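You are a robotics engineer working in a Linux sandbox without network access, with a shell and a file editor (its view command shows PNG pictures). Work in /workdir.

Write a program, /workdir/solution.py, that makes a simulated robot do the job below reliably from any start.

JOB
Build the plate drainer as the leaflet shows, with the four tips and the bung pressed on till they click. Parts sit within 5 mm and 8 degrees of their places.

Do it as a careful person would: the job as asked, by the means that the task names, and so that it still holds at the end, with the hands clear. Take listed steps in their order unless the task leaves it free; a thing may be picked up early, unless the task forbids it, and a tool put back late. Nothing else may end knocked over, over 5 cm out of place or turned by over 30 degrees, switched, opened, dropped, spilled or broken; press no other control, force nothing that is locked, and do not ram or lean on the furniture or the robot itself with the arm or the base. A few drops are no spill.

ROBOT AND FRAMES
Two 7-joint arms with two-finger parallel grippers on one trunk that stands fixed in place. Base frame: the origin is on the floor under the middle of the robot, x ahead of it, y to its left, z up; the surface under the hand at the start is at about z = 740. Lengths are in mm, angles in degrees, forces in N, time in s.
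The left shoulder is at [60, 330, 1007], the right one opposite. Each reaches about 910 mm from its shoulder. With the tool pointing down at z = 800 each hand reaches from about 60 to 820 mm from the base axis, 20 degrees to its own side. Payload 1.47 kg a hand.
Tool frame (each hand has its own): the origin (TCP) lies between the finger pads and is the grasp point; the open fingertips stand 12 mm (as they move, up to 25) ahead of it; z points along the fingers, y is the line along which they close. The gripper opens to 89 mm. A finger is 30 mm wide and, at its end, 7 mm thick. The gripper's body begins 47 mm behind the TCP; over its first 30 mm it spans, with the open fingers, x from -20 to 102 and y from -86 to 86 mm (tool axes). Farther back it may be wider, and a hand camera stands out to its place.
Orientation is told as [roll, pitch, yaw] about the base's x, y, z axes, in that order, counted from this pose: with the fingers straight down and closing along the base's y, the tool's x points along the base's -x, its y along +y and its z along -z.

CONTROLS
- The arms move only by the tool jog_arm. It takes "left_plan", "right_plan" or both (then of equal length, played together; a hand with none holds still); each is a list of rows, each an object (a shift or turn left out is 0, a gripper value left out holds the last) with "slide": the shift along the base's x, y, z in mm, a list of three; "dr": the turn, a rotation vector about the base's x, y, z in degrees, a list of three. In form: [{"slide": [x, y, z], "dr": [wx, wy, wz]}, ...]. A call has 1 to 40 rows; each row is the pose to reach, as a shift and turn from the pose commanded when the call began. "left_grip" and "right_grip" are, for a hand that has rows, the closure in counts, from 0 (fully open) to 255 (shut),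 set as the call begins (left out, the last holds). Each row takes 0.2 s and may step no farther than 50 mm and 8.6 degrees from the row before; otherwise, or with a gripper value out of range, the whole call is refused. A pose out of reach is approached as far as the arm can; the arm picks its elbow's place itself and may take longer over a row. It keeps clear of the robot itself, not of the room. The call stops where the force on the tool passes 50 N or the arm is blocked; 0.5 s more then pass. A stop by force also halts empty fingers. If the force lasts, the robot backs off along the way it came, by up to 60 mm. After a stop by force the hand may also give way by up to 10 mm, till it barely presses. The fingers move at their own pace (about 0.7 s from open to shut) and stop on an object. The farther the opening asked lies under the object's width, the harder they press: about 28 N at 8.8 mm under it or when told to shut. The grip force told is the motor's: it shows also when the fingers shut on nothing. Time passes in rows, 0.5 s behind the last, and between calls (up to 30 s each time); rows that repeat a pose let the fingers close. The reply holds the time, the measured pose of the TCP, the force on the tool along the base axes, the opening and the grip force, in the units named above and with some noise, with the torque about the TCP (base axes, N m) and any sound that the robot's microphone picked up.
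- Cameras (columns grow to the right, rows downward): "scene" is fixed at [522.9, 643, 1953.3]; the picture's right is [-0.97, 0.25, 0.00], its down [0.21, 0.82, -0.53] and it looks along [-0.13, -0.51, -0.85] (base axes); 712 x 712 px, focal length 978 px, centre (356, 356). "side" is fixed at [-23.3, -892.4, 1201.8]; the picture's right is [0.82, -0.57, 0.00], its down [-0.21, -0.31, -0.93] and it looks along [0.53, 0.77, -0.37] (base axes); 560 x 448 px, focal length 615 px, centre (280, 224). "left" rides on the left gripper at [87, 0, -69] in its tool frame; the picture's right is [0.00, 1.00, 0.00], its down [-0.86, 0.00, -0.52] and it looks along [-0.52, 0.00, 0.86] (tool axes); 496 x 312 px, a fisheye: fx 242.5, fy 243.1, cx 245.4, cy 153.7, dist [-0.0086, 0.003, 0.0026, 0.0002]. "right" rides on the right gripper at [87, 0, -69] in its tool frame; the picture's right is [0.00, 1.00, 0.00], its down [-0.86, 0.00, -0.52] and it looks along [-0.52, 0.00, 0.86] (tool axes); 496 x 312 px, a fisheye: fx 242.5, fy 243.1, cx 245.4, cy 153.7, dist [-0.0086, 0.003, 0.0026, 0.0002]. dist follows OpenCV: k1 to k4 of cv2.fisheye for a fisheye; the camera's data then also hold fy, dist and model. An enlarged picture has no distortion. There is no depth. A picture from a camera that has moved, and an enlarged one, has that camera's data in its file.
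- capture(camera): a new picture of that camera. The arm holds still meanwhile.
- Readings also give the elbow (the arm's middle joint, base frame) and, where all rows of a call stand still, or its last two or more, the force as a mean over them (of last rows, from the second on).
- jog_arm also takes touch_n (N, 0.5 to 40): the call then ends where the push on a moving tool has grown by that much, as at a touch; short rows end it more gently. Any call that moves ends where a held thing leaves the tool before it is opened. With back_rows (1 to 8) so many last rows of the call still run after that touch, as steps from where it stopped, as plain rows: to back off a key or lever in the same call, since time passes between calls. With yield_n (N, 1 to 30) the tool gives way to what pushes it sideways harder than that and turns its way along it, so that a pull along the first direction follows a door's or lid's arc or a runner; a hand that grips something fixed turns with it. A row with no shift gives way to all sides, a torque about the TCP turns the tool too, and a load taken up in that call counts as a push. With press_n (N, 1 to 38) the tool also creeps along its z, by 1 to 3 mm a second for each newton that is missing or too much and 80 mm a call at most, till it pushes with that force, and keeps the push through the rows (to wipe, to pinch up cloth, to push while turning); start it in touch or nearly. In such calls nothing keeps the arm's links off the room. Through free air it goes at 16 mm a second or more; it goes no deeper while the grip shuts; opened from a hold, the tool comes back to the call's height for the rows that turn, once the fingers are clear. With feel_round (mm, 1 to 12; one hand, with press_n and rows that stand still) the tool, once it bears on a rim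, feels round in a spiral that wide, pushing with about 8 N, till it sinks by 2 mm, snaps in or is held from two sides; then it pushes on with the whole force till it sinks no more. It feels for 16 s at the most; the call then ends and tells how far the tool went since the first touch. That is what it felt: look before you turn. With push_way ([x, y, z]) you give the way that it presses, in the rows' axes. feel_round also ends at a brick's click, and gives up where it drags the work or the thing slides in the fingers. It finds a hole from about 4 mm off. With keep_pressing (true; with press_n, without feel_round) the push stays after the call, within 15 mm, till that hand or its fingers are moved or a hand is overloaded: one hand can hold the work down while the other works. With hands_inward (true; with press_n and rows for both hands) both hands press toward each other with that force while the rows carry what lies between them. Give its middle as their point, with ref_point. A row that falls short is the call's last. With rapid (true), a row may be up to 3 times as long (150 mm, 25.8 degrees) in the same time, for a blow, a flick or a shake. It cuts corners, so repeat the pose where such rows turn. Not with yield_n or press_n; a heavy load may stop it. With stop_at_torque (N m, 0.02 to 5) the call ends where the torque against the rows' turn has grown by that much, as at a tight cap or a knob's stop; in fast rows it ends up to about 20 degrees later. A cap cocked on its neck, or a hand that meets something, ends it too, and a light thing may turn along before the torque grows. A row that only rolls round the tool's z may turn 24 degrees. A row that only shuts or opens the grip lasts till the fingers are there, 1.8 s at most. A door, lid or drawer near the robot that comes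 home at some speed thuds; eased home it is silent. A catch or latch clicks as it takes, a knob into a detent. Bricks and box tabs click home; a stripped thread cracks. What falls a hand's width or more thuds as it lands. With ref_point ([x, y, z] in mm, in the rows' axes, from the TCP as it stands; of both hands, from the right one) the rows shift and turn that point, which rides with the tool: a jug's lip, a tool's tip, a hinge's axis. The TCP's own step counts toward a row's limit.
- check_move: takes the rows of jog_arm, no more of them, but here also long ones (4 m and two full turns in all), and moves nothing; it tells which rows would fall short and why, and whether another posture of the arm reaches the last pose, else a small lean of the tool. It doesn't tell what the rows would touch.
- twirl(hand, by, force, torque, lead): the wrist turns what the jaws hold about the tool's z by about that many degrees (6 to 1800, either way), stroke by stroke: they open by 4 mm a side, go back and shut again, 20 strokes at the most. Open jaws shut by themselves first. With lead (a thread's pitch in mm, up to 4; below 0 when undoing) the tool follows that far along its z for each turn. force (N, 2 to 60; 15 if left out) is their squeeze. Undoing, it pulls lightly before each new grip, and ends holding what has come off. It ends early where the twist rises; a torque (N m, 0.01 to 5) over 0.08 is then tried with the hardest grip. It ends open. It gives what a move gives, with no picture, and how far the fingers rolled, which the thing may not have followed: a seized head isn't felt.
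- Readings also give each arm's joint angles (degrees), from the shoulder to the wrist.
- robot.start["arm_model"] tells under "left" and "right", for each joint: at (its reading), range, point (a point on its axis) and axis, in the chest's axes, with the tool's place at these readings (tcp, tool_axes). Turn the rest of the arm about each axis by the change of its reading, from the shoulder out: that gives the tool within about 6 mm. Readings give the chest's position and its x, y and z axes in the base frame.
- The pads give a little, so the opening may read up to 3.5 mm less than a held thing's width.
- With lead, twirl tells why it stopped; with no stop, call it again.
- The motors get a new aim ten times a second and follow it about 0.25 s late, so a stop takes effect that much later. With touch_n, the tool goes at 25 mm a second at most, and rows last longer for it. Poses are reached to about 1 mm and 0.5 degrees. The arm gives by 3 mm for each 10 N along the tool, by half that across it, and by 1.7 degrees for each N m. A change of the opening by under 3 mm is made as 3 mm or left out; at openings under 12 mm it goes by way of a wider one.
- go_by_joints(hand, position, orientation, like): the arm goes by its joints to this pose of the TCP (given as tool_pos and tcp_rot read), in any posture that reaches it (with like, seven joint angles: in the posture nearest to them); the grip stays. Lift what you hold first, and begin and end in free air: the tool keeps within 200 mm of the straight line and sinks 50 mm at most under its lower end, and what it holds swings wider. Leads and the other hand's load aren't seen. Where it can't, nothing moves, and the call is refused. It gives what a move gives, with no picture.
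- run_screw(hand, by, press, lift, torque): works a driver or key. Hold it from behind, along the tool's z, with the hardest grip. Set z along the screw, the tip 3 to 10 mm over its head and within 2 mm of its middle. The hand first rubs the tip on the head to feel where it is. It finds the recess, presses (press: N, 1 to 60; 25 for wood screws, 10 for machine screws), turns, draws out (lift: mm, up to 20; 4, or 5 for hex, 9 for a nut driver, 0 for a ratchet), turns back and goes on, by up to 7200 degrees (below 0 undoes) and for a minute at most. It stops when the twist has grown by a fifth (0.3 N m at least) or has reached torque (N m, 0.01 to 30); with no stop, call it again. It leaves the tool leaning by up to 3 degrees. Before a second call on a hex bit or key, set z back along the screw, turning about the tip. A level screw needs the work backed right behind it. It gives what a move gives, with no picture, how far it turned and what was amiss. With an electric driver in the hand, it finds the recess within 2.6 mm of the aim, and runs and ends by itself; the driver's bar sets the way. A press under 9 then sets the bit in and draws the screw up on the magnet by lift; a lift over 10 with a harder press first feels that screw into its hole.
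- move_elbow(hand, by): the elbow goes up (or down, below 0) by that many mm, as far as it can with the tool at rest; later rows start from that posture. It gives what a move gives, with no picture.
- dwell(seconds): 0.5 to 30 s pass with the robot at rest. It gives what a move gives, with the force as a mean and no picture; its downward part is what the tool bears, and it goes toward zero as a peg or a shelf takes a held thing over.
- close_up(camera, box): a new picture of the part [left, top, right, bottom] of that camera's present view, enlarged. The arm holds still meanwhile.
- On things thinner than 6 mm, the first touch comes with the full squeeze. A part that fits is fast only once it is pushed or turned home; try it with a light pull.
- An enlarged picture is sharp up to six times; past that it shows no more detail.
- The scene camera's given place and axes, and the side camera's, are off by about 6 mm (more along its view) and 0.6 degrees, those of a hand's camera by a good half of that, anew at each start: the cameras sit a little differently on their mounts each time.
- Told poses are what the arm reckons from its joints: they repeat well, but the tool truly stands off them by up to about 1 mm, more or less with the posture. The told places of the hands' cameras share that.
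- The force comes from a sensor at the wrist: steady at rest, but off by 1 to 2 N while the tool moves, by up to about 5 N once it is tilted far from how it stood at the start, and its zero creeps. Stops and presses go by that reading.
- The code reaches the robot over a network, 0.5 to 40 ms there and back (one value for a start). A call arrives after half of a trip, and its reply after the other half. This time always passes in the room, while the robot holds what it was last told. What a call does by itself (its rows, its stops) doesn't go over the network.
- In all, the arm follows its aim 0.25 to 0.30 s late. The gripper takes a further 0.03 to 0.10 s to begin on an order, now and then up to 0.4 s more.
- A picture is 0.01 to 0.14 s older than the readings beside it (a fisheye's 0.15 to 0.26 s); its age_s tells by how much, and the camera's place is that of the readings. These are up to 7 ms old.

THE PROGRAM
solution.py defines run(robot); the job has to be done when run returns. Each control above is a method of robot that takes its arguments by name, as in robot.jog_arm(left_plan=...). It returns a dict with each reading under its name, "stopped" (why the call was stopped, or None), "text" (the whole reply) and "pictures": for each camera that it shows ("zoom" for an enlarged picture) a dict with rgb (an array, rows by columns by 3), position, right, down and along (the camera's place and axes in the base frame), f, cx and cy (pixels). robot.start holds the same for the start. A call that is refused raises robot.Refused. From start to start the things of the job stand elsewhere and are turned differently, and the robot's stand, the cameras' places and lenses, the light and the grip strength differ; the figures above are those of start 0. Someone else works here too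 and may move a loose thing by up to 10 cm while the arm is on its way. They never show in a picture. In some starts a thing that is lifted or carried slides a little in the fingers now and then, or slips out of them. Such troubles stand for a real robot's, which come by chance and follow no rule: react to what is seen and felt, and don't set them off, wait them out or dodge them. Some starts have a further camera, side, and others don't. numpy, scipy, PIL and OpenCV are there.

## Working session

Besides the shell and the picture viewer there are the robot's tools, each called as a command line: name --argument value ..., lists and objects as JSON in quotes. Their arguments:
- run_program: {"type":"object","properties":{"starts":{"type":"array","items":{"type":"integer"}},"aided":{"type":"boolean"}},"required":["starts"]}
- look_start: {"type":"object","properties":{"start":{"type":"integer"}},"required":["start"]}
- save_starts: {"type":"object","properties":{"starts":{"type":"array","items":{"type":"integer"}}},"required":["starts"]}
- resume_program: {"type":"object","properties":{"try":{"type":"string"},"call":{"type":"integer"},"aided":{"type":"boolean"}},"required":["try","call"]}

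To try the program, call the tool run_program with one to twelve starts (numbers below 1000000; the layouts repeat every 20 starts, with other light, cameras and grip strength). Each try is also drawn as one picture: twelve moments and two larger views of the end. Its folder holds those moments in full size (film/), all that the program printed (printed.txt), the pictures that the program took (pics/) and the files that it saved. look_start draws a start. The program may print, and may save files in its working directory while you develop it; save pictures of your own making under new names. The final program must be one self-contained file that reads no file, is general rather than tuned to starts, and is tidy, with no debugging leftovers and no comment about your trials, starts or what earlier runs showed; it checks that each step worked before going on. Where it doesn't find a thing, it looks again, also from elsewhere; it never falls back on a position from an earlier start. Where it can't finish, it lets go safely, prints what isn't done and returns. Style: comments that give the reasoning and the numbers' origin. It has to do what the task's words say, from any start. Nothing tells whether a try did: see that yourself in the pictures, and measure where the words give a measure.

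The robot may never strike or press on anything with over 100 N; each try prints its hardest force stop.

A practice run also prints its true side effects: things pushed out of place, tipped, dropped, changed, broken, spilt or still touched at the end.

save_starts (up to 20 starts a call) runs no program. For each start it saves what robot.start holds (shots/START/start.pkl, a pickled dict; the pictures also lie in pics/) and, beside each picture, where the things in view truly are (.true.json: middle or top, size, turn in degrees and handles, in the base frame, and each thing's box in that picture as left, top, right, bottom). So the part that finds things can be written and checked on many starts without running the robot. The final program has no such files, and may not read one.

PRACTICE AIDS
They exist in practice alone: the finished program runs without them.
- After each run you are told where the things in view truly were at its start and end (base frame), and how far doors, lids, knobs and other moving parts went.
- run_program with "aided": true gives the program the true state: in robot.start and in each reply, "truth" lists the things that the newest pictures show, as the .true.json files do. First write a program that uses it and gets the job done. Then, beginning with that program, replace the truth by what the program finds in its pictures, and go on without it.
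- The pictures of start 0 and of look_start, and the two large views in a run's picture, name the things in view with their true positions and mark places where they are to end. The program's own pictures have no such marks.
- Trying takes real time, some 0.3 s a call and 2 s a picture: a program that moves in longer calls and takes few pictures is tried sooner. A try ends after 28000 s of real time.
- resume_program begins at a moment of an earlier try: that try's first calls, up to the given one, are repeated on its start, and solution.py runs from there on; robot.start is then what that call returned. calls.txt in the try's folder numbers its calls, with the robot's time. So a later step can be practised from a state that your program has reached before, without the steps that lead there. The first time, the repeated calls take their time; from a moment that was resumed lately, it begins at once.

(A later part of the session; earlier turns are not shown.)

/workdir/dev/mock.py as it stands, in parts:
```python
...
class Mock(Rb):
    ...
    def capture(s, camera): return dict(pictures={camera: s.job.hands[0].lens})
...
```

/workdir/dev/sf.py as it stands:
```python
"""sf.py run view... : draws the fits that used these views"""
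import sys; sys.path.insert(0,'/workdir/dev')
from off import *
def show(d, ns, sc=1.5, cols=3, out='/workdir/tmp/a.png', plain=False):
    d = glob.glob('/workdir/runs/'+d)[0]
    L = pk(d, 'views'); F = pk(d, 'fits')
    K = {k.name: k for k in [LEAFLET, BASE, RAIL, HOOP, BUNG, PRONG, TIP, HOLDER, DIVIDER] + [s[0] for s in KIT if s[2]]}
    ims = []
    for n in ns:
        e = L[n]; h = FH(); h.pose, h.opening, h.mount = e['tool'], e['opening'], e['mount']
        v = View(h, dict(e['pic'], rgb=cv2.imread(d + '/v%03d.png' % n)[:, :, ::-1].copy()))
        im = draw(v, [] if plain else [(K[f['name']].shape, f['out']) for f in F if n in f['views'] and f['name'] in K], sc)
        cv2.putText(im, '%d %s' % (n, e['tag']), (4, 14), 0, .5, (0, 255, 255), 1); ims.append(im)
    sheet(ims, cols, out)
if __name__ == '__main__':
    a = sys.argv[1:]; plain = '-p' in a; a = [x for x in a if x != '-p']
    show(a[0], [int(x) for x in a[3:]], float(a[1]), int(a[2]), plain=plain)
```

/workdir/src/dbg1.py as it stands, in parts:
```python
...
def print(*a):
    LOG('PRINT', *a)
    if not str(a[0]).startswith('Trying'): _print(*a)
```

View /workdir/tmp/a.png

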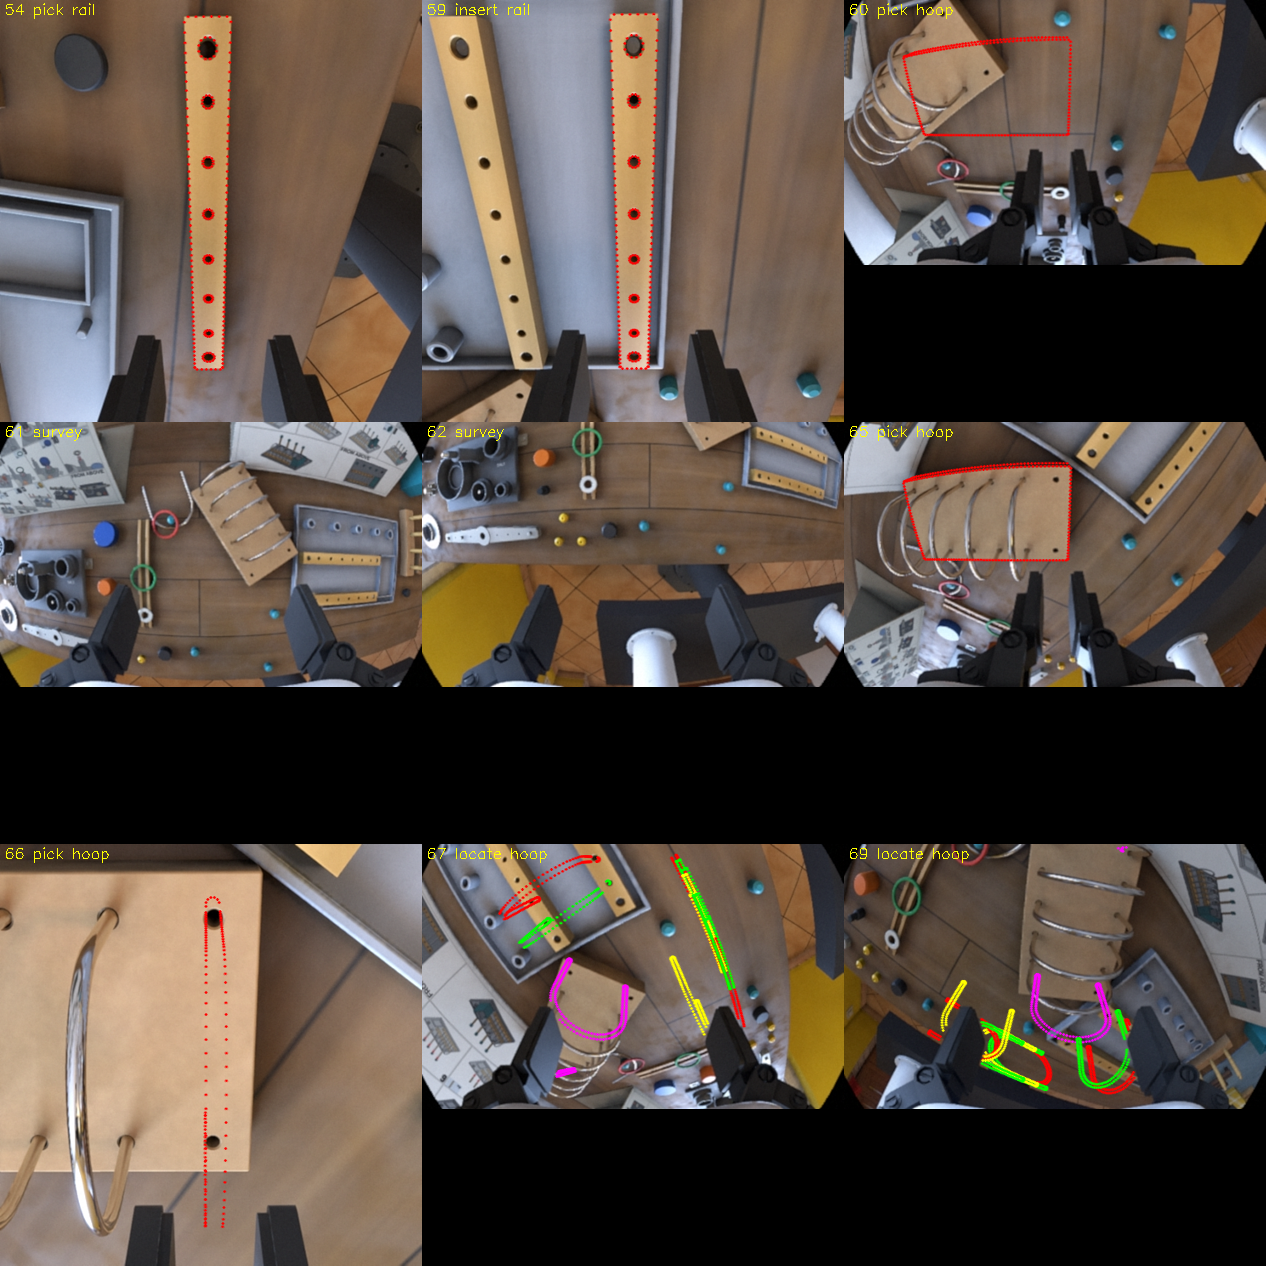

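```bash
cd /workdir; sed -n 104,192p runs/028_start36/log.txt | grep -v fallen | cut -c1-230; python3 - <<'E'
from PIL import Image
a=[Image.open(f'runs/028_start36/film/{n}.png') for n in ('03_142s','04_208s','05_296s')]
print(a[0].size)
w,h=a[0].size
s=Image.new('RGB',(3*500,500))
for i,x in enumerate(a): s.paste(x.crop((0,h-500*h//712,500*w//712,h)).resize((500,500)),(i*500,0))
s.save('tmp/a.png')
E
```

```text
   look v024 right calibrate 
     fit bung [22, 23, 24] sup 0.88 n 299 [-1.5, -0.2, 0.2, -0.0, -0.0, 0.0]
  search teal 15.3 [('1.35/0.52', [370, 358, 739, 0, 0, 0]), ('1.34/0.56', [450, 199, 739, 0, 0, 0]), ('1.33/0.54', [325, 201, 739, 0, 0, 0]), ('1.17/0.42', [631, 400, 740, 0, 0, 0])]
== plan rail t=142
   snap 0
   plan right cost 1.1 lean 0 at [391.0, 122.0, 739.0] w 22 world lean 0  0.0s
== pick rail t=142
   r t150.7 n21 [390.5, 122.3, 908.6] hd83 ln0 miss [0.5, -0.4, 0.4, -0.2, -0.2, 0.1] F [-0.1, 0.2, -0.2] op 34.3 J[35, 21, 21, 100, -9, 59, -22] P[506, 0, 59, 28]  
   r t151.4 n1 [391.2, 121.0, 908.8] hd83 ln0 miss [-0.7, 0.4, 0.2, -0.2, -0.1, 0.3] F [0.1, 0.0, -0.1] op 34.3 J[35, 21, 21, 100, -9, 59, -23] P[505, 0, 58, 28]  
   look v025 right pick rail
     fit rail [25] sup 0.98 n 220 [-0.6, -0.1, -0.0, 0.0, 0.0, 0.1]
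   r t153.2 n5 [390.5, 121.3, 816.5] hd83 ln0 miss [0.1, -0.5, -0.1, 0.2, 0.0, -0.2] F [-0.2, 0.2, -0.2] op 34.3 J[36, 29, 19, 105, -12, 47, -21] P[487, 0, 46, 29]  
   look v026 right pick rail
     fit rail [26] sup 0.97 n 212 [1.4, 0.2, -0.0, 0.0, 0.0, 0.1]
   r t154.5 n3 [391.5, 122.6, 796.9] hd83 ln0 miss [0.2, 0.5, -0.5, 0.2, 0.1, -0.0] F [0.0, 0.1, -0.1] op 34.3 J[36, 31, 18, 105, -13, 45, -20] P[486, 0, 43, 29]  
   r t156.4 n7 [390.9, 122.7, 778.0] hd83 ln0 miss [0.2, -0.1, 0.5, 0.2, 0.1, -0.1] F [0.0, -0.1, -0.2] op 34.3 J[37, 33, 18, 106, -14, 42, -20] P[485, 0, 41, 29] {'touch_n': 4} 
   r t157.6 n2 [390.8, 122.7, 778.2] hd83 ln0 miss [0.1, -0.1, 0.0, 0.1, 0.1, -0.1] F [0.1, 0.0, -0.1] op 22.1 J[37, 33, 18, 106, -14, 42, -20] P[485, 0, 41, 29]  
== insert rail t=158
   r t162.1 n16 [557.9, 40.8, 816.7] hd88 ln0 miss [-1.0, -0.2, 0.0, -0.2, -0.0, 0.3] F [-1.1, -0.2, -1.2] op 22.1 J[23, 39, 16, 88, -13, 54, -43] P[546, 0, 52, 50]  
   look v027 right insert rail
     fit base [27] sup 0.88 n 378 [1.5, -0.1, 0.5, 0.0, 0.0, -0.1]
   look v028 right insert rail
   look v029 right insert rail
     fit base [27, 28, 29] sup 0.88 n 726 [0.1, 0.1, 0.5, 0.0, 0.0, 0.1]
     fit rail [28, 29] sup 0.59 n 225 [-1.6, -0.2, 0.3, 0.0, 0.9, -0.0]
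   l t167.8 n21 [382.2, 144.5, 948.5] hd-134 ln22 miss [0.4, -0.8, 0.4, 0.1, -0.2, 0.3] F [0.3, -0.4, -0.1] op 88.9 J[-2, -25, 41, 142, -6, 54, -94] P[336, 25, 59, -78]  
   l t169.7 n7 [396.8, 44.2, 926.6] hd-180 ln28 miss [-0.4, 0.2, -0.5, -0.3, 0.2, -0.4] F [0.2, -0.2, -0.3] op 88.9 J[3, -17, 42, 145, -17, 29, -119] P[321, 36, 34, -105]  
   look v030 left insert rail
     fit rail [28, 29, 30] sup 0.43 n 474 [-2.0, -0.2, -2.0, -0.0, -1.5, 0.0]
   l t174.9 n21 [345.2, 399.3, 1006.7] hd-17 ln6 miss [0.2, -0.7, 0.2, -0.1, -0.0, 0.1] F [0.2, -0.4, -0.5] op 88.9 J[-36, -34, 20, 138, 7, 79, -38] P[349, 2, 78, -27]  
   l t176.8 n7 [329.9, 500.0, 1030.6] hd30 ln0 miss [-0.1, -0.0, -0.6, 0.2, -0.1, -0.3] F [0.3, -0.1, -0.3] op 88.9 J[-53, -33, 16, 135, 8, 77, -10] P[364, 0, 75, -1]  
   r t177.8 n2 [558.8, 42.3, 814.0] hd88 ln1 miss [-0.0, 0.4, -0.4, -0.2, 0.3, -0.2] F [0.0, 0.0, -0.8] op 22.1 J[24, 40, 16, 87, -13, 54, -43] P[549, 0, 53, 50]  
   r t179.9 n5 [558.3, 43.0, 805.7] hd88 ln1 miss [0.7, -0.2, -1.1, -0.1, 0.3, -0.2] F [0.1, 0.0, 0.0] op 22.1 J[24, 41, 16, 87, -13, 54, -43] P[549, 0, 52, 50] {'touch_n': 3} ['stopped in row 5 (right hand): the force on the tool
   r t181.1 n11 [558.9, 42.1, 805.1] hd88 ln1 miss [-0.5, 0.5, -22.5, -0.1, -0.1, -0.3] F [-0.1, -0.3, -0.7] op 22.1 J[24, 41, 16, 86, -13, 54, -43] P[550, 0, 53, 50] {'touch_n': 3} ['stopped in row 3 (right hand): the force on th
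   LOWER touched True left 19.5 of 16.0
   r t183.9 n11 [558.6, 42.5, 788.3] hd88 ln0 miss [0.1, 0.2, -5.7, -0.3, 0.4, -0.0] F [0.0, 0.0, 0.6] op 22.1 J[24, 42, 15, 87, -14, 51, -42] P[547, 0, 50, 50] {'touch_n': 6} ['stopped in row 11 (right hand): the force on the too
   LOWER touched True left 2.7 of 16.0
   r t185.0 n2 [558.6, 42.6, 788.3] hd87 ln1 miss [0.1, -0.0, -0.0, 0.1, -0.5, 0.5] F [-0.2, 0.0, -0.1] op 33.5 J[25, 42, 15, 87, -14, 52, -41] P[549, 1, 51, 49]  
   r t186.6 n5 [558.3, 42.3, 818.1] hd87 ln1 miss [-0.3, -0.2, 0.2, 0.1, -0.3, 0.2] F [-0.1, 0.1, -0.3] op 33.5 J[24, 39, 16, 86, -13, 55, -42] P[550, 1, 54, 49]  
   r t188.2 n5 [557.8, 42.3, 909.3] hd87 ln1 miss [-0.2, -0.6, -0.1, 0.0, -0.1, 0.1] F [0.0, 0.0, 0.0] op 33.5 J[24, 34, 17, 81, -11, 67, -43] P[567, 0, 66, 49]  
   look v031 right insert rail
     fit rail [31] sup 0.28 n 220 [0.8, 0.7, 0.2, -0.1, -0.0, 0.7]
== locate rail t=188
   snap 1
   r t190.2 n6 [493.6, 70.6, 909.2] hd120 ln0 miss [-0.1, -0.2, -0.2, 0.4, -0.0, -0.0] F [-0.1, 0.0, -0.1] op 88.4 J[22, 28, 25, 91, -13, 63, -69] P[537, 0, 62, 77]  
   look v032 right locate rail
   r t193.4 n12 [613.4, 105.2, 912.8] hd40 ln15 miss [0.2, 0.1, -0.5, 0.1, -0.0, -0.0] F [-0.1, 0.1, 0.0] op 88.4 J[31, 38, 8, 76, -6, 50, 1] P[580, 0, 50, 2]  
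   look v033 right locate rail
   r t196.4 n12 [598.9, -10.2, 908.7] hd-40 ln0 miss [0.1, 0.6, 0.3, 0.1, -0.0, -0.0] F [0.0, 0.0, -0.2] op 88.4 J[35, 33, -7, 80, 4, 66, 68] P[569, 0, 65, -70]  
   look v034 right locate rail
   r t198.9 n9 [468.0, 18.7, 908.3] hd-100 ln0 miss [-0.3, 0.4, 0.7, 0.0, -0.1, 0.0] F [0.0, -0.1, -0.1] op 88.4 J[53, 16, -14, 106, 4, 57, 137] P[483, 0, 56, -140]  
   look v035 right locate rail
   guesses [('0.53', [559, 130, 777]), ('0.49', [554, 127, 768]), ('0.49', [572, 147, 765]), ('0.49', [565, 143, 778]), ('0.48', [564, 116, 776]), ('0.47', [562, 151, 784])]
   r t208.1 n7 [559.3, 60.3, 908.7] hd-60 ln0 miss [0.1, -0.5, 0.3, -0.3, 0.1, -0.1] F [-0.3, 0.0, -0.1] op 88.4 J[43, 35, -7, 77, 4, 67, 95] P[578, 0, 67, -97]  
   look v036 right locate rail
   r t211.6 n14 [588.5, 166.6, 912.9] hd40 ln15 miss [-0.1, 0.0, -0.7, -0.0, -0.1, -0.2] F [-0.2, 0.2, 0.1] op 88.4 J[36, 44, 11, 66, -10, 54, 8] P[601, 1, 53, -3]  
   look v037 right locate rail
   r t215.0 n14 [481.7, 112.0, 909.2] hd140 ln0 miss [-0.0, -0.2, -0.2, 0.2, 0.1, 0.1] F [0.1, 0.0, 0.0] op 88.4 J[22, 34, 32, 84, -19, 66, -82] P[556, 0, 64, 93]  
   look v038 right locate rail
== plan rail t=215
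   snap 2
   plan left cost 1.6 lean 180 at [562.0, 128.0, 785.0] w 22 world lean 9  0.1s
== pick rail t=215
   r t227.0 n21 [336.7, -472.3, 1024.6] hd-22 ln0 miss [-0.1, 0.2, -0.1, 0.1, -0.2, 0.0] F [-0.1, 0.0, -0.3] op 88.4 J[-27, -33, 0, 137, 0, 75, -5] P[354, 0, 75, 5]  
   r t228.0 n2 [329.9, -499.7, 1030.4] hd-30 ln0 miss [-0.2, -0.2, -0.4, -0.1, -0.0, 0.2] F [-0.1, 0.4, -0.2] op 88.4 J[-30, -31, -1, 135, 0, 76, -1] P[363, 0, 75, 1]  
   l t232.0 n17 [561.9, 122.5, 911.2] hd-92 ln9 miss [0.5, -0.3, -0.2, 0.2, -0.1, 0.1] F [0.2, 0.0, 0.2] op 33.5 J[-11, 25, 44, 100, -27, 67, -49] P[504, 9, 62, -62]  
   look v039 left pick rail
     fit rail [39] sup 0.92 n 201 [0.7, 0.1, -0.3, 0.0, -0.2, -0.3]
   l t235.8 n4 [561.5, 124.2, 840.1] hd-91 ln9 miss [-0.4, 0.4, -0.3, 0.1, -0.3, -0.2] F [0.1, -0.3, -0.2] op 33.5 J[-11, 31, 42, 104, -33, 59, -44] P[487, 10, 53, -59] {'touch_n': 6} 
   look v040 left pick rail
     fit rail [40] sup 0.96 n 206 [0.4, -0.1, -0.1, -0.0, -0.0, 0.1]
   l t237.5 n3 [561.4, 123.7, 819.9] hd-91 ln8 miss [0.6, 0.3, -0.1, 0.0, 0.2, -0.2] F [0.1, 0.0, -0.1] op 33.5 J[-10, 33, 41, 105, -34, 57, -43] P[483, 9, 50, -59] {'touch_n': 6} 
   l t239.3 n6 [561.8, 127.3, 800.5] hd-92 ln8 miss [-0.2, 0.1, 0.2, -0.0, 0.2, 0.3] F [0.2, -0.4, 0.0] op 33.5 J[-10, 35, 39, 105, -36, 55, -43] P[480, 10, 47, -60] {'touch_n': 3} 
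   l t240.5 n2 [561.8, 127.3, 800.6] hd-92 ln8 miss [-0.1, 0.0, -0.0, -0.0, 0.1, 0.1] F [-0.1, 0.0, 0.1] op 22.1 J[-10, 35, 39, 105, -36, 55, -43] P[480, 10, 47, -60]  
   l t242.2 n5 [561.7, 127.3, 812.6] hd-92 ln8 miss [-0.0, 0.1, -0.0, -0.0, 0.0, 0.1] F [0.2, -0.2, -0.3] op 0.0 J[-10, 33, 40, 105, -35, 56, -44] P[481, 10, 49, -60]  ['stopped in row 5 (left hand): the held thing left the tool; 
   l t243.3 n3 [561.3, 123.9, 832.0] hd-92 ln8 miss [0.4, 0.3, -0.1, -0.0, 0.2, -0.0] F [0.0, 0.0, -0.3] op 0.0 J[-10, 32, 41, 104, -33, 58, -45] P[485, 9, 51, -60]  
!! TROUBLE in pick the rail slipped out
(640, 400)
```

View /workdir/tmp/a.png

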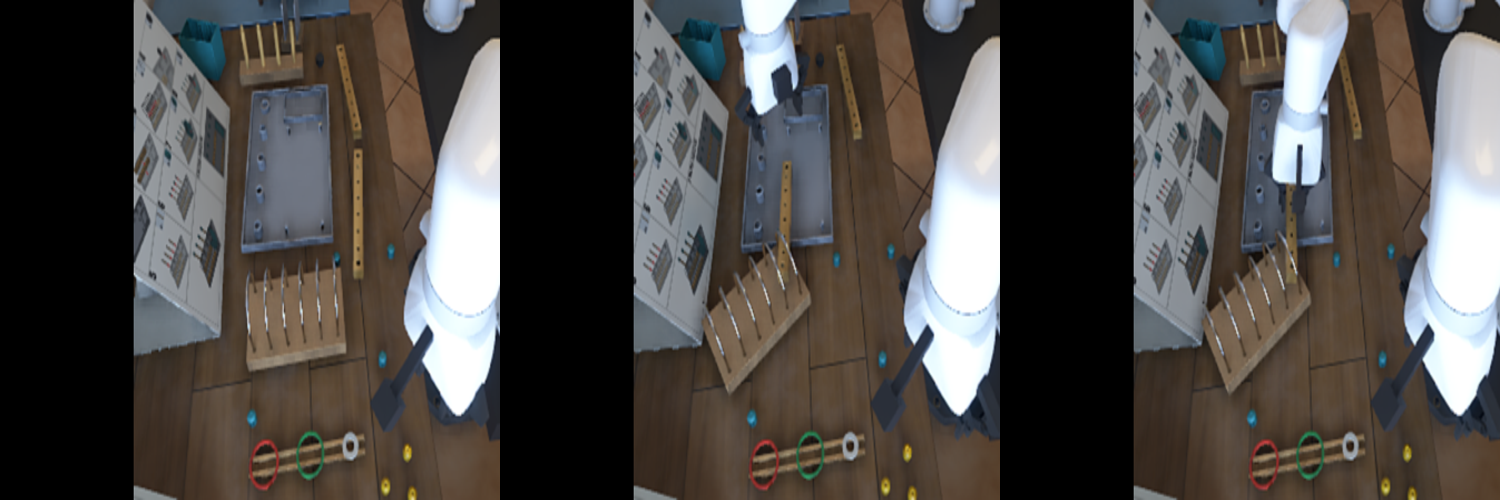

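```bash
cd /workdir; python3 dev/sf.py 028_start36 0.85 3 25 26 27 28 29 30 31 33 36; grep -n "^ *3[0-9] \|^ *[4-6][0-9] " runs/028_start36/calls.txt | cut -c1-150 | sed -n 1,5p; head -3 runs/028_start36/calls.txt | cut -c1-200
```

```text
30:30 37.9 s check_move
31:31 41.0 s jog_arm
32:32 41.0 s capture
33:33 42.0 s jog_arm
34:34 42.1 s check_move
1 0.1 s check_move
2 4.8 s jog_arm
3 6.8 s jog_arm
```

View /workdir/tmp/a.png

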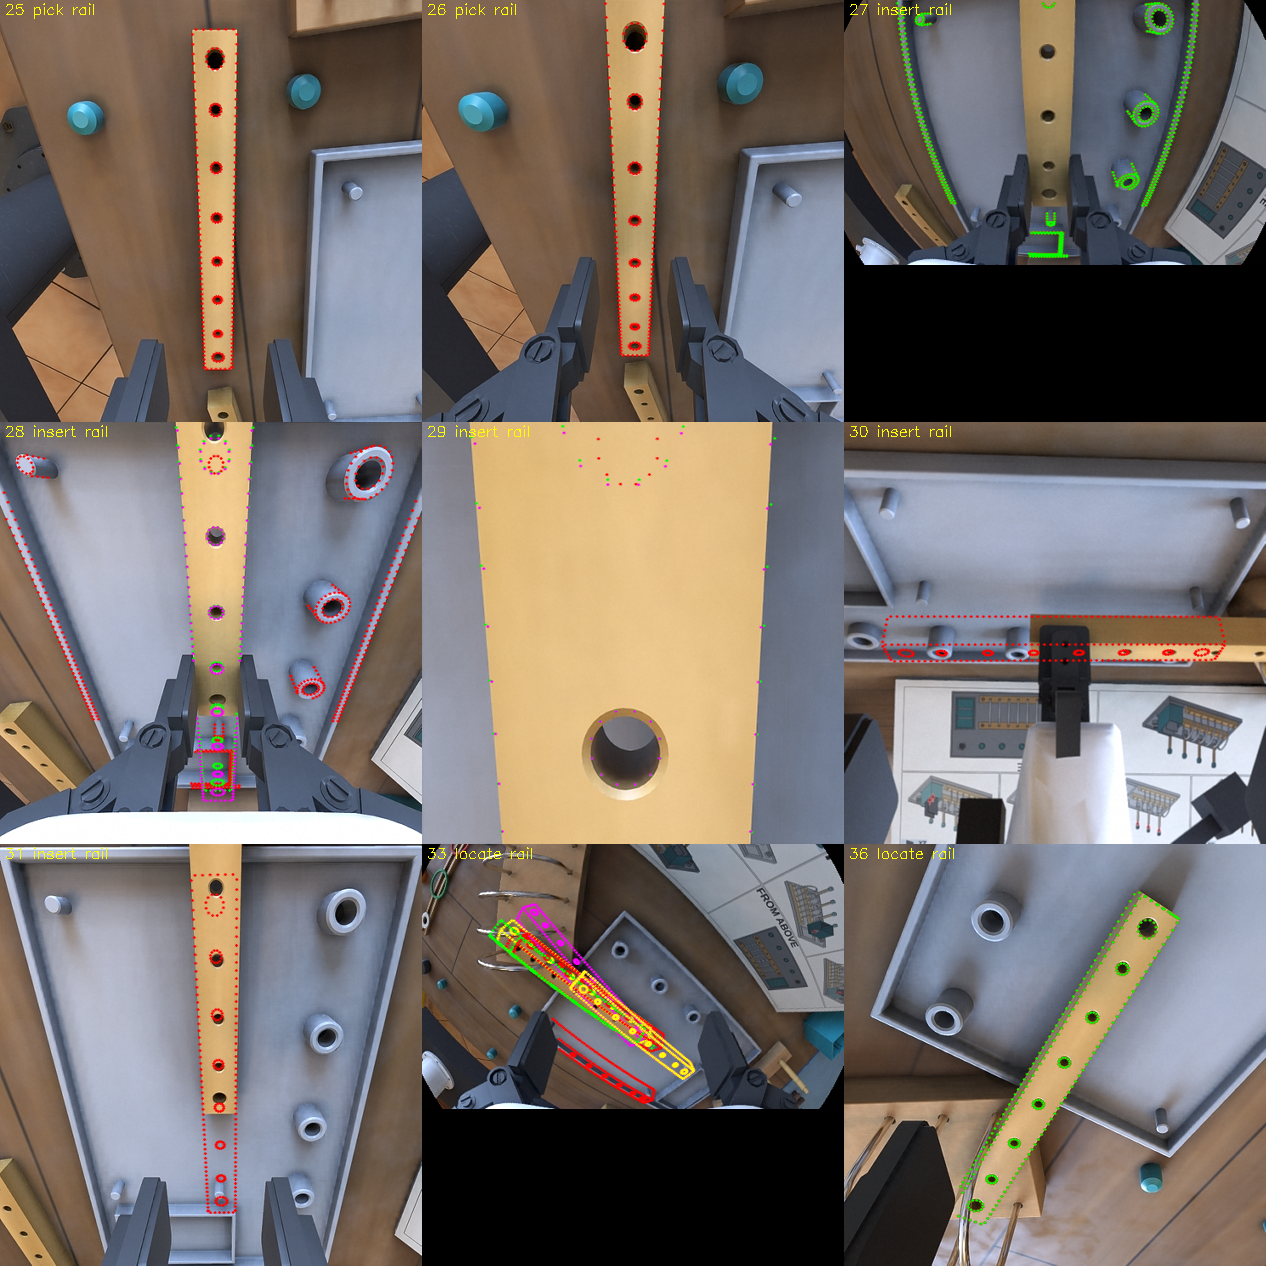

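```bash
cd /workdir; awk '$2>150 && $2<166' runs/028_start36/calls.txt; cp solution.py tmp/sol_dev_028.py; cat > solution.py <<'E'
def run(robot):
    def show(r, tag):
        print(tag, r.get('t'), r.get('right_tool_pos'), r.get('right_opening'))
        for t in r.get('truth') or []:
            if isinstance(t, dict) and ('rail' in str(t.get('name', t)) or 'hoop' in str(t.get('name', t))):
                print('   ', {k: v for k, v in t.items() if k != 'box'})
    show(robot.start, 'start')
    show(robot.capture(camera='scene'), 'scene')
E
```

```text
93 150.7 s jog_arm
94 151.4 s jog_arm
95 151.5 s close_up
96 153.2 s jog_arm
97 153.2 s close_up
98 154.5 s jog_arm
99 156.4 s jog_arm
100 157.6 s jog_arm
101 158.3 s check_move
102 162.1 s jog_arm
103 162.1 s capture
104 162.3 s close_up
105 162.4 s close_up
106 163.0 s check_move
```

resume_program --try "028_start36" --call 100 --aided true

```text
start 36: the program ran to its end; ended at 158 s after 1 calls; force stops 0; side effects: rack rail0 is still touched; picture: runs/029_start36/film.png
truly, at the start (base frame, mm): drip base middle [554.0, 2.0, 754.0], turned -92.0 degrees; hoop rail middle [391.0, 121.0, 751.0], turned -97.0 degrees; hoop rail middle [386.0, -140.0, 751.0], turned 97.0 degrees; plate hoop middle [458.0, 280.0, 798.0], turned 0.0 degrees; plate hoop middle [492.0, 280.0, 798.0], turned 0.0 degrees; plate hoop middle [526.0, 280.0, 798.0], turned 0.0 degrees; plate hoop middle [560.0, 280.0, 798.0], turned 0.0 degrees; plate hoop middle [594.0, 280.0, 798.0], turned 0.0 degrees; plate hoop middle [628.0, 280.0, 798.0], turned 0.0 degrees; glass prong middle [533.0, -217.0, 801.0], turned -90.0 degrees; glass prong middle [577.0, -218.0, 801.0], turned -90.0 degrees; glass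 prong middle [621.0, -218.0, 801.0], turned -90.0 degrees; glass prong middle [665.0, -218.0, 801.0], turned -90.0 degrees; cutlery holder middle [792.0, -261.0, 784.0], turned 73.0 degrees; cutlery divider middle [520.0, -298.0, 795.0], turned -101.0 degrees; cutlery divider middle [555.0, -305.0, 795.0], turned -101.0 degrees
truly, at the end (base frame, mm): drip base middle [554.0, 2.0, 754.0], turned -92.0 degrees; hoop rail middle [401.0, 210.0, 751.0], turned -97.0 degrees; hoop rail middle [386.0, -140.0, 751.0], turned 97.0 degrees; plate hoop middle [458.0, 280.0, 798.0], turned 0.0 degrees; plate hoop middle [492.0, 280.0, 798.0], turned 0.0 degrees; plate hoop middle [526.0, 280.0, 798.0], turned 0.0 degrees; plate hoop middle [560.0, 280.0, 798.0], turned 0.0 degrees; plate hoop middle [594.0, 280.0, 798.0], turned 0.0 degrees; plate hoop middle [628.0, 280.0, 798.0], turned 0.0 degrees; glass prong middle [533.0, -217.0, 801.0], turned -90.0 degrees; glass prong middle [577.0, -218.0, 801.0], turned -90.0 degrees; glass prong middle [621.0, -218.0, 801.0], turned -90.0 degrees; glass prong middle [665.0, -218.0, 801.0], turned -90.0 degrees; cutlery holder middle [792.0, -261.0, 784.0], turned 73.0 degrees; cutlery divider middle [520.0, -298.0, 795.0], turned -101.0 degrees; cutlery divider middle [555.0, -305.0, 795.0], turned -101.0 degrees
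start 157.6 [390.8, 122.8, 778.0] 22.1
    {'name': 'hoop rail', 'centre': [401.0, 210.0, 751.0], 'size': [220.0, 22.0, 22.0], 'yaw': -97.0, 'tilt': 0, 'foot_top_z': [740.0, 762.0]}
    {'name': 'hoop rail', 'centre': [386.0, -140.0, 751.0], 'size': [220.0, 22.0, 22.0], 'yaw': 97.0, 'tilt': 0, 'foot_top_z': [740.0, 762.0]}
    {'name': 'plate hoop', 'centre': [458.0, 280.0, 798.0], 'size': [5.0, 90.0, 107.0], 'yaw': 0.0, 'tilt': 0, 'foot_top_z': [744.0, 851.0]}
    {'name': 'plate hoop', 'centre': [492.0, 280.0, 798.0], 'size': [5.0, 90.0, 107.0], 'yaw': 0.0, 'tilt': 0, 'foot_top_z': [744.0, 851.0]}
    {'name': 'plate hoop', 'centre': [526.0, 280.0, 798.0], 'size': [5.0, 90.0, 107.0], 'yaw': 0.0, 'tilt': 0, 'foot_top_z': [744.0, 851.0]}
    {'name': 'plate hoop', 'centre': [560.0, 280.0, 798.0], 'size': [5.0, 90.0, 107.0], 'yaw': 0.0, 'tilt': 0, 'foot_top_z': [744.0, 851.0]}
    {'name': 'plate hoop', 'centre': [594.0, 280.0, 798.0], 'size': [5.0, 90.0, 107.0], 'yaw': 0.0, 'tilt': 0, 'foot_top_z': [744.0, 851.0]}
    {'name': 'plate hoop', 'centre': [628.0, 280.0, 798.0], 'size': [5.0, 90.0, 107.0], 'yaw': 0.0, 'tilt': 0, 'foot_top_z': [744.0, 851.0]}
scene None None None
    {'name': 'hoop rail', 'centre': [401.0, 210.0, 751.0], 'size': [220.0, 22.0, 22.0], 'yaw': -97.0, 'tilt': 0, 'foot_top_z': [740.0, 762.0]}
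    {'name': 'hoop rail', 'centre': [386.0, -140.0, 751.0], 'size': [220.0, 22.0, 22.0], 'yaw': 97.0, 'tilt': 0, 'foot_top_z': [740.0, 762.0]}
    {'name': 'plate hoop', 'centre': [458.0, 280.0, 798.0], 'size': [5.0, 90.0, 107.0], 'yaw': 0.0, 'tilt': 0, 'foot_top_z': [744.0, 851.0]}
    {'name': 'plate hoop', 'centre': [492.0, 280.0, 798.0], 'size': [5.0, 90.0, 107.0], 'yaw': 0.0, 'tilt': 0, 'foot_top_z': [744.0, 851.0]}
    {'name': 'plate hoop', 'centre': [526.0, 280.0, 798.0], 'size': [5.0, 90.0, 107.0], 'yaw': 0.0, 'tilt': 0, 'foot_top_z': [744.0, 851.0]}
    {'name': 'plate hoop', 'centre': [560.0, 280.0, 798.0], 'size': [5.0, 90.0, 107.0], 'yaw': 0.0, 'tilt': 0, 'foot_top_z': [744.0, 851.0]}
    {'name': 'plate hoop', 'centre': [594.0, 280.0, 798.0], 'size': [5.0, 90.0, 107.0], 'yaw': 0.0, 'tilt': 0, 'foot_top_z': [744.0, 851.0]}
    {'name': 'plate hoop', 'centre': [628.0, 280.0, 798.0], 'size': [5.0, 90.0, 107.0], 'yaw': 0.0, 'tilt': 0, 'foot_top_z': [744.0, 851.0]}
```

```bash
cd /workdir; cp tmp/sol_dev_028.py solution.py; grep -n '^class \|    def \|^def ' src/p6_job.py; sed -n '/^class Job/,/    def shove/p' src/p6_job.py
```

```text
10:class Scout:
13:    def __init__(self, robot):
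19:    def above(self, hand, T):
22:    def rise(self, hand):
27:    def park(self, hand):
35:    def refresh(self, hand):
39:    def other(self, hand):
42:    def take_turn(self, hand):
45:    def way(self, hand, goal):
51:        def room(way):
61:    def fly(self, hand, goal, opening=None):
70:    def survey(self, places):
79:    def circle(self, target, count, points=None):
94:    def close_looks(self, kind, T):
97:    def find(self, kind, count, views, ignore=()):
110:    def tell_bung(self, guesses):
121:    def find_base(self, hand):
132:    def calibrate(self, hand):
163:    def take_stock(self):
180:    def find_missing(self, views):
189:    def around(self, thing):
194:    def measure(self, thing, views, play, least, start=None):
204:    def measure_on_table(self, thing, views, least=0.5):
208:    def find_again(self, thing):
215:    def locate(self, part):
242:    def guesses(self, part, place, views):
256:    def note(self, part, T):
275:class Job(Scout):
278:    def sight(self, hand, part):
295:    def grab(self, hand, part, grasp):
307:    def check_hold(self, part):
311:    def fit_held(self, part, views, play):
315:    def confirm(self, part, fit, least):
321:    def pick(self, plan):
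328:        def tool(back):
361:    def lift_out(self, part, unloaded):
371:    def shove(self, plan):
386:    def carry(self, part, goal):
395:    def hand_over(self, plan):
399:        def tool(back):
420:    def let_go(self, part, back):
429:    def set_down(self, part, where=None):
447:    def measure_held(self, part, views, doubtful):
464:    def measure_seat(self, hand, part, seat, doubtful):
484:    def measure_leg(self, hand, hoop, seat):
501:    def play_of(part):
507:    def lower(self, hand, T, depth, force):
514:    def press(self, hand, part, force):
529:    def push_home(self, hand, part, T, depth, left):
538:    def insert(self, part, seat):
545:        def tool(height, nudge=(0, 0)):
548:        def hover():
590:    def doubt(self, *seats):
598:    def held(self):
606:    def advance(self, seat):
631:    def inspect(self):
641:    def fill_seats(self):
656:    def build(self):
661:    def withdraw(self):
675:def run(robot):
class Job(Scout):
    # ---- picking up and setting down

    def sight(self, hand, part):
        """Measure a part that is to be picked; it or its stand may have been moved."""
        stand = part.parent
        if stand is not None and not self.measure_on_table(stand, [hand.look()], 0.35):
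            self.find_again(stand)
            raise Trouble(f'the {stand.kind.name} had been moved')
        views = [hand.look(part.points)]
        if part.fallen:
            there = self.measure(part, views, (0.6, 0.6, 0.6, 0.6, 0.6, 0.6), 0.3)
        elif stand is None:
            there = self.measure_on_table(part, views, 0.4)
        else:
            there = self.measure(part, views, (0.6, 0.6, 0.3, 0.8, 0.8, 0.7), 0.4)
        if not there:
            part.lost = True
            raise Trouble(f'the {part.kind.name} is not where it was')

    def grab(self, hand, part, grasp):
        """Shut the fingers on a part. They draw it into their middle plane; along them it stays where it was seen."""
        x, _, z, _, pitch, _ = twist(inv(hand.pose) @ part.pose @ grasp.tool)
        hand.grip(0)
        if not max(grasp.width - 3.5, 1.5) < hand.opening < grasp.width + 2.5:
            hand.grip(grasp.opening)
            raise Trouble(f'the fingers did not shut on the {part.kind.name}')
        if part.grasp is None:
            part.origin = part.pose
        part.local, part.parent = pose((x, 0, z), (0, pitch, 0)) @ inv(grasp.tool), hand
        part.grasp, part.tries = grasp, 0

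    def check_hold(self, part):
        if part.parent.opening < part.grasp.width / 2:
            raise Trouble(f'the {part.kind.name} slipped out')

    def fit_held(self, part, views, play):
        """The play counts in the tool's axes, from between the pads."""
        return Fit(part.kind.shape, part.pose, views, play, part.parent.pose @ pose((0, 0, 17)), self.around(part))

    def confirm(self, part, fit, least):
        self.check_hold(part)
        if fit.support < least:
            raise Trouble(f'the {part.kind.name} is not in the fingers as it was')
        part.put(fit.pose, part.parent)

    def pick(self, plan):
        hand, part, grasp = plan.hand, plan.part, plan.grasp
        self.take_turn(hand)
        self.planner.failed.append((hand, part.pose @ grasp.tool))
        tips = apply(grasp.tool, (0, 0, fingertip(grasp.opening)))
        clear = ((part.kind.shape.edges[:, :3] - tips) @ grasp.back).max() + 10  # the fingers are off the part from here

        def tool(back):
            return part.pose @ grasp.backed(back)

        start = max(self.above(hand, tool(clear)), tool(clear), key=lambda T: T[2, 3])
        stops = [start, tool(0)] + ([] if plan.via is None else [plan.via @ grasp.tool])
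        if hand.strained or not hand.can_follow(hand.rows(stops, 45)):
            self.refresh(hand)
            if not hand.can_follow(hand.rows(stops, 45)):
                raise Trouble(f'the {hand.name} arm cannot take the {part.kind.name} in that way')
        self.fly(hand, start, opening=grasp.opening)
        self.sight(hand, part)
        gently = {'touch_n': 6} if part.fallen else {}  # it may lie where the hand only just fits
        if hand.pose[2, 3] > tool(clear)[2, 3] + 44:
            hand.travel(raised(tool(clear), 20), step=30, **gently)
            self.sight(hand, part)
        hand.travel(tool(clear), step=12, **gently)
        unloaded = hand.force[2]
        deeper = 1.5 * part.fallen  # what lies flat is pinched with the fingertips on the table
        touched = hand.move(tool(3), tool(-deeper), step=5, touch_n=3 if part.fallen else 4)
        try:
            if touched and hand.missed(tool(0)) > 4:
                raise Trouble(f'the fingers met something on their way to the {part.kind.name}')
            if touched:  # the fingertips swing forward as they shut
                hand.play([hand.aim @ pose((0, 0, min(fingertip(grasp.opening) - fingertip(grasp.width), 0) - 0.2))] * 2)
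            self.grab(hand, part, grasp)
            if part.fallen:
                self.lift_out(part, unloaded)
        except Trouble:
            hand.move(tool(clear), step=10)
            part.lost = part.parent is None
            raise
        self.planner.failed.pop()

    def lift_out(self, part, unloaded):
        """Lift a part a little. None weighs 1 N: if the hand then bears more, something else has come along."""
        hand, start = part.parent, part.parent.aim
        hand.move(raised(start, 12), step=4)
        self.check_hold(part)
        if unloaded - hand.force[2] > 1.8:
            hand.move(start, step=4)
            self.let_go(part, 0)
            raise Trouble(f'the {part.kind.name} is caught')

    def shove(self, plan):
```

```bash
cd /workdir; sed -n '/    def shove/,$p' src/p6_job.py
```

```text
    def shove(self, plan):
        hand, part = plan.hand, plan.part
        start = part.pose @ plan.grasp.tool
        self.take_turn(hand)
        self.planner.failed.append((hand, start))
        self.fly(hand, self.above(hand, start), opening=0)
        self.sight(hand, part)
        part.shoved_from.append(part.middle)
        part.lost = True
        if not hand.move(raised(start, 10), step=12, touch_n=4) and not hand.move(start, step=3, touch_n=3):
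            hand.move(pose(plan.stroke) @ hand.aim, step=5, touch_n=4)  # the base would slide at 5 N
            part.put(plan.via, None)
        hand.travel(raised(hand.aim, 15), step=4)
        self.rise(hand)

    def carry(self, part, goal):
        hand = part.parent
        rows = low_way(self.scene, hand, part, goal)
        if not hand.can_follow(rows):
            self.fly(hand, self.above(hand, goal))
            rows = hand.rows([goal], 18)
        hand.travel(goal, rows=rows)
        self.check_hold(part)

    def hand_over(self, plan):
        giver, taker, part = plan.hand, plan.taker, plan.part
        self.carry(part, plan.via @ plan.grasp.tool)

        def tool(back):
            return part.pose @ plan.second.tool @ pose((0, 0, -back))

        clear = -apply(inv(plan.second.tool), part.kind.shape.edges[:, :3])[:, 2].min() + 35
        self.fly(taker, tool(130), opening=plan.second.opening)
        try:
            for play in (2.0, 0.8):
                taker.travel(tool(clear + 10 * play), step=20)
                fit = self.fit_held(part, [hand.look(part.points) for hand in self.hands], play * np.array([1, 0.5, 1, 1.5, 2, 1.5]))
                self.confirm(part, fit, 0.3)
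            taker.travel(tool(clear), step=10)
            if taker.move(tool(0), step=5, touch_n=4) and taker.missed(tool(0)) > 3:
                raise Trouble(f'the {taker.name} hand could not get round the {part.kind.name}')
            self.grab(taker, part, plan.second)
        except Trouble:
            taker.move(tool(130), step=20)
            raise
        giver.grip(plan.grasp.opening)
        giver.travel(giver.aim @ pose((0, 0, -45)), giver.aim @ pose((0, 0, -120)), step=20)
        self.park(giver)

    def let_go(self, part, back):
        hand, grasp = part.parent, part.grasp
        hand.grip(grasp.opening)
        away = part.pose[:3, :3] @ grasp.back
        part.put(part.pose, None)
        part.grasp, part.lost = None, True
        hand.travel(pose(back * away) @ hand.aim, step=10)
        self.rise(hand)

    def set_down(self, part, where=None):
        hand = part.parent
        self.take_turn(hand)
        if where is None:
            held = replace(part.grasp, tool=inv(part.local))
            cost, where = self.planner.resting_place(hand, part, held, self.planner.free_spots(part))
            if cost == np.inf:
                raise Trouble(f'there is no room to set the {part.kind.name} down')
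        T = where @ inv(part.local)
        self.planner.failed.append((hand, T))
        self.carry(part, raised(T, 20))
        self.planner.failed.pop()
        hand.move(raised(T, -4), step=3, touch_n=3)
        part.grasp = replace(part.grasp, back=where[2, :3])
        self.let_go(part, 30)

    # ---- putting in

    def measure_held(self, part, views, doubtful):
        """Between the pads a part can shift along the tool's x and z and swing about its y, which its
        own hand's camera tells worst. Where it may have slid, the other hand takes a look from the side."""
        along, helper = 0.05 if part.kind is HOOP else 1, self.other(part.parent)
        firm, slid = (along, 0.5, along, 0.8, 0.8 * along, 0.1), (4, 0.5, 4, 0.8, 5, 0.1)
        fit = self.fit_held(part, views, firm)
        doubtful = doubtful or fit.support < 0.6 or self.fit_held(part, views, slid).support > fit.support + 0.2
        if doubtful and (side := self.planner.side_view(helper, part)) is not None:
            with contextlib.suppress(Trouble):
                self.fly(helper, side, opening=89)
                both = self.fit_held(part, [*views, helper.look(part.points)], slid)
                if abs(both.change).max() > 1.5:  # by less than that the two cameras may disagree
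                    self.confirm(part, both, 0.5)
                    fit = self.fit_held(part, views, firm)
            self.park(helper)
        self.confirm(part, fit, 0.45)

    def measure_seat(self, hand, part, seat, doubtful):
        wide = hand.look()
        if not self.measure_on_table(self.base, [wide]):
            self.find_again(self.base)
            raise Trouble('the base had been moved')
        mouth = apply(raised(seat.pose, seat.depth - 8), part.kind.shape.edges[:, :3] * (1.3, 1.3, 0))
        close = [hand.look(np.vstack([part.points, mouth]))]
        if close[0].focal[0] < 800 and part.kind is not HOOP:
            eye = wide.camera[:3, 3]
            close.append(hand.look(mouth[[norm(mouth - eye, axis=1).argmin()]]))
        for bearer, host in zip(seat.bearers, seat.hosts):
            if host is self.base:
                self.measure_on_table(host, [wide, *close])
            elif not self.measure(host, close, self.play_of(host), 0.35):
                self.doubt(bearer)
                raise Trouble(f'the {host.kind.name} is not in its place')
        self.measure_held(part, close, doubtful)
        if part.kind is HOOP:
            self.measure_leg(hand, part, seat)

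    def measure_leg(self, hand, hoop, seat):
        """Hold the leg nearest to the camera half in front of its hole and see how much it covers."""
        eye = (hand.pose @ hand.mount)[:3, 3]
        side = np.sign(apply(inv(hoop.pose), eye)[0])
        rail, local = min(zip(seat.hosts, seat.locals), key=lambda pair: norm(pair[0].pose[:3, 3] - eye))
        for beyond in (0, 4, -4, 8, -8):
            hole, eye = apply(rail.pose, (local[0, 3], 0, 21.3)), (hand.pose @ hand.mount)[:3, 3]
            edge = apply(hoop.pose, (side * (44.4 + beyond), 0, 0))
            goal = hole + (eye - edge) * 10 / (eye - edge)[2]
            hand.travel(flat(*goal - edge) @ hand.pose, step=8)
            view = hand.look([hole])
            self.measure(rail, [view], (0.4, 0.4, 0.1, 0.05, 0.05, 0.05), 0.35)
            shift = shift_over_hole(view, HOOP.shape, hoop.pose, apply(rail.pose, (local[0, 3], 0, 21.3)))
            if shift is not None:
                return hoop.put(flat(*0.95 * shift) @ hoop.pose, hand)

    @staticmethod
    def play_of(part):
        """Seated parts have half a millimetre of play. Slender ones may lean in it by up to 3 degrees,
        which takes the tip on a prong 6 mm aside."""
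        shift, lean = 3 if part.kind is TIP else 0.6, 1.5 if part.kind in (PRONG, HOOP, TIP) else 0.3
        return shift, shift, 0.4, lean, lean, 0.6

    def lower(self, hand, T, depth, force):
        """From `depth` + 3 above `T` down to a touch; slowly where the part enters and where it lands."""
        heights = np.r_[np.arange(depth + 1.5, depth - 5, -1.5), np.arange(depth - 8, 4, -5), np.arange(3, -4.5, -1.5)]
        heights = np.minimum.accumulate(heights)
        touched = hand.play([raised(T, h) for h in heights[heights < hand.aim[2, 3] - T[2, 3]]], touch_n=force)
        return touched, hand.pose[2, 3] - T[2, 3]

    def press(self, hand, part, force):
        """Returns whether the part clicked on and has not popped off again. Once it is half in, it is pressed on harder."""
        heard, height = '', hand.pose[2, 3]
        for more in (0, 3, 6, 9):
            hand.play([hand.aim] * 8, press_n=min(force + more, 36), push_way=[0, 0, -1])
            heard += hand.state['text']
            if re.search(r'\b(snap|click)', heard) or height - hand.pose[2, 3] < 4:
                break
        for _ in range(6):  # the arm is a spring of 0.3 mm/N that stays wound up after a press
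            if hand.force[2] > 2.5:
                hand.play([raised(hand.aim, 0.3 * hand.force[2])] * 3)
                heard += hand.state['text']
        self.check_hold(part)
        return re.findall(r'\b(snap|click|pop)', heard)[-1:] in (['snap'], ['click'])

    def push_home(self, hand, part, T, depth, left):
        """After a first touch short of the bottom, push on a little harder for as long as that gains anything."""
        for tries in range(5):
            before, (touched, left) = left, self.lower(hand, T, depth, 6)
            self.check_hold(part)
            if not touched or left < 3 or (tries and before - left < 1):
                break
        return left

    def insert(self, part, seat):
        hand, kind = part.parent, part.kind
        turn = self.planner.best_turn(hand, part, seat.pose, replace(part.grasp, tool=inv(part.local)))[1]
        if turn is None:
            part.tries = 2
            raise Trouble(f'the {kind.name} cannot be brought to its place as it is held')

        def tool(height, nudge=(0, 0)):
            return raised(seat.pose, height) @ flat(*nudge, 0) @ turn @ inv(part.local)

        def hover():
            """The more the hand leans, the more steeply it looks down: draw back so that the part does not hide its seat."""
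            T = tool(seat.depth + 16)
            return flat(*-20 * T[:2, 2], 0) @ T

        part.fallen, part.tries = False, part.tries + 1
        self.take_turn(hand)
        self.carry(part, hover())
        left = 0
        for attempt, nudge in enumerate(NUDGES):
            # A part that touched well above the mouth has slid in the fingers.
            self.measure_seat(hand, part, seat, attempt % 3 == 2 or left > seat.depth + 4)
            unloaded = hand.force[2]
            hand.travel(tool(seat.depth + 12, nudge), step=8)
            hand.move(tool(seat.depth + 3, nudge), step=3, touch_n=3)
            touched, left = self.lower(hand, tool(0, nudge), seat.depth, 3)
            self.check_hold(part)
            # A tip goes 2 mm onto its prong before it binds. On the rim, a push would roll it round between the pads.
            on_rim = kind is TIP and left > seat.depth - 1 and attempt % 3 < 2
            if kind.press and not on_rim:
                left = 0 if self.press(hand, part, kind.press + 2.5 * (attempt // 3)) else seat.depth
            elif not kind.press and touched and left > 3:
                left = self.push_home(hand, part, tool(0, nudge), seat.depth, left)
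            if left < min(seat.depth / 2, 9):
                break
            self.lift_out(part, unloaded)
            hand.travel(max(hand.aim, tool(seat.depth + 10), key=lambda T: T[2, 3]), hover(), step=15)
            self.check_hold(part)
        else:
            self.doubt(*seat.bearers)
            raise Trouble(f'the {kind.name} does not go in')
        self.let_go(part, 30)
        # A part that has not gone right down stays lost till a look from all sides has settled it;
        # so does a prong that had fallen over, as it would go in upside down just as well.
        if left < 3 and not (kind is PRONG and tilt_of(part.origin) > 5):
            seat.take(part)
            part.lost = False
            if not self.measure(part, [hand.look(part.points)], self.play_of(part), 0.3):
                self.doubt(seat)
            elif kind is HOOP:
                seat.take(part)  # it leans at the least touch

    def doubt(self, *seats):
        for seat in seats:
            if seat.part is not self.base:
                seat.part.put(seat.part.pose, None)
                seat.part.lost, seat.part = True, None

    # ---- step by step

    def held(self):
        """The part that is in a hand, if any. One that has slipped out is lost from now on."""
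        for part in self.scene.things:
            if part.grasp and part.parent.opening < part.grasp.width / 2:
                part.put(part.pose, None)
                part.grasp, part.lost = None, True
        return next((part for part in self.scene.things if part.grasp), None)

    def advance(self, seat):
        """Do the next thing that brings a part nearer to this seat."""
        held, lost = self.held(), [thing for thing in self.scene.things if thing.lost]
        if held and (held.fallen or held.tries > 1 or held.kind is not seat.kind and not lost):
            self.set_down(held)
        elif lost:
            self.locate(lost[0])
        elif held:
            self.insert(held, seat)
        elif not self.scene.loose(seat.kind):
            self.find_missing(self.survey(SURVEY))
            if not self.scene.loose(seat.kind):
                raise Trouble(f'a {seat.kind.name} was not found')
        else:
            plan = self.planner.plan(seat)
            if plan.stroke is not None:
                return self.shove(plan)
            self.pick(plan)
            if plan.taker:
                self.hand_over(plan)
            if plan.taker or plan.via is None:
                self.insert(plan.part, seat)
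            else:
                self.set_down(plan.part, plan.via)

    def inspect(self):
        """Look round the whole drainer: a part that is no longer in its seat counts as lost."""
        views = self.circle(self.base.middle + (0, 0, 50), 4)
        if not self.measure_on_table(self.base, views, 0.35):
            return self.find_again(self.base)
        for seat in itertools.chain(*self.scene.steps):
            fit = Fit(seat.kind.shape, seat.part.pose, views, self.play_of(seat.part), seat.part.pose, self.around(seat.part))
            if fit.seen > 12 and fit.support < 0.25:
                self.doubt(seat)

    def fill_seats(self):
        """In the leaflet's order. A part that drops takes two or three steps more, so 25 are ample for one seat."""
        steps = collections.Counter()
        while seats := self.scene.open_seats():
            steps[seats[0]] += 1
            try:
                self.advance(seats[0])
            except Trouble as trouble:
                steps[seats[0], str(trouble)] += 1
                if steps[seats[0], str(trouble)] > 6:
                    raise
                print(f'Trying again: {trouble}.')
            if steps[seats[0]] > 25:
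                raise Hopeless(f'the {seats[0].kind.name} could not be put in')

    def build(self):
        self.fill_seats()
        self.inspect()
        self.fill_seats()

    def withdraw(self):
        """Set down what is still held, if need be right where it is, and take both hands away."""
        with contextlib.suppress(Trouble, Hopeless):
            if part := self.held():
                self.set_down(part)
        with contextlib.suppress(Trouble, Hopeless):
            if part := self.held():
                part.parent.move(raised(part.parent.aim, TABLE - 5 - part.points[:, 2].min()), step=10, touch_n=3)
                self.let_go(part, 30)
        for hand in self.hands:
            with contextlib.suppress(Trouble, Hopeless):
                self.park(hand)


def run(robot):
    job = Job(robot)
    try:
        job.take_stock()
        job.build()
        print('The plate drainer is built.')
    except (Trouble, Hopeless) as reason:
        missing = collections.Counter(seat.kind.name for seat in job.scene.open_seats())
        print(f'Stopped: {reason}. Not put in:', ', '.join(f'{n} x {name}' for name, n in missing.items()) or 'any part')
    finally:
        job.withdraw()
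```

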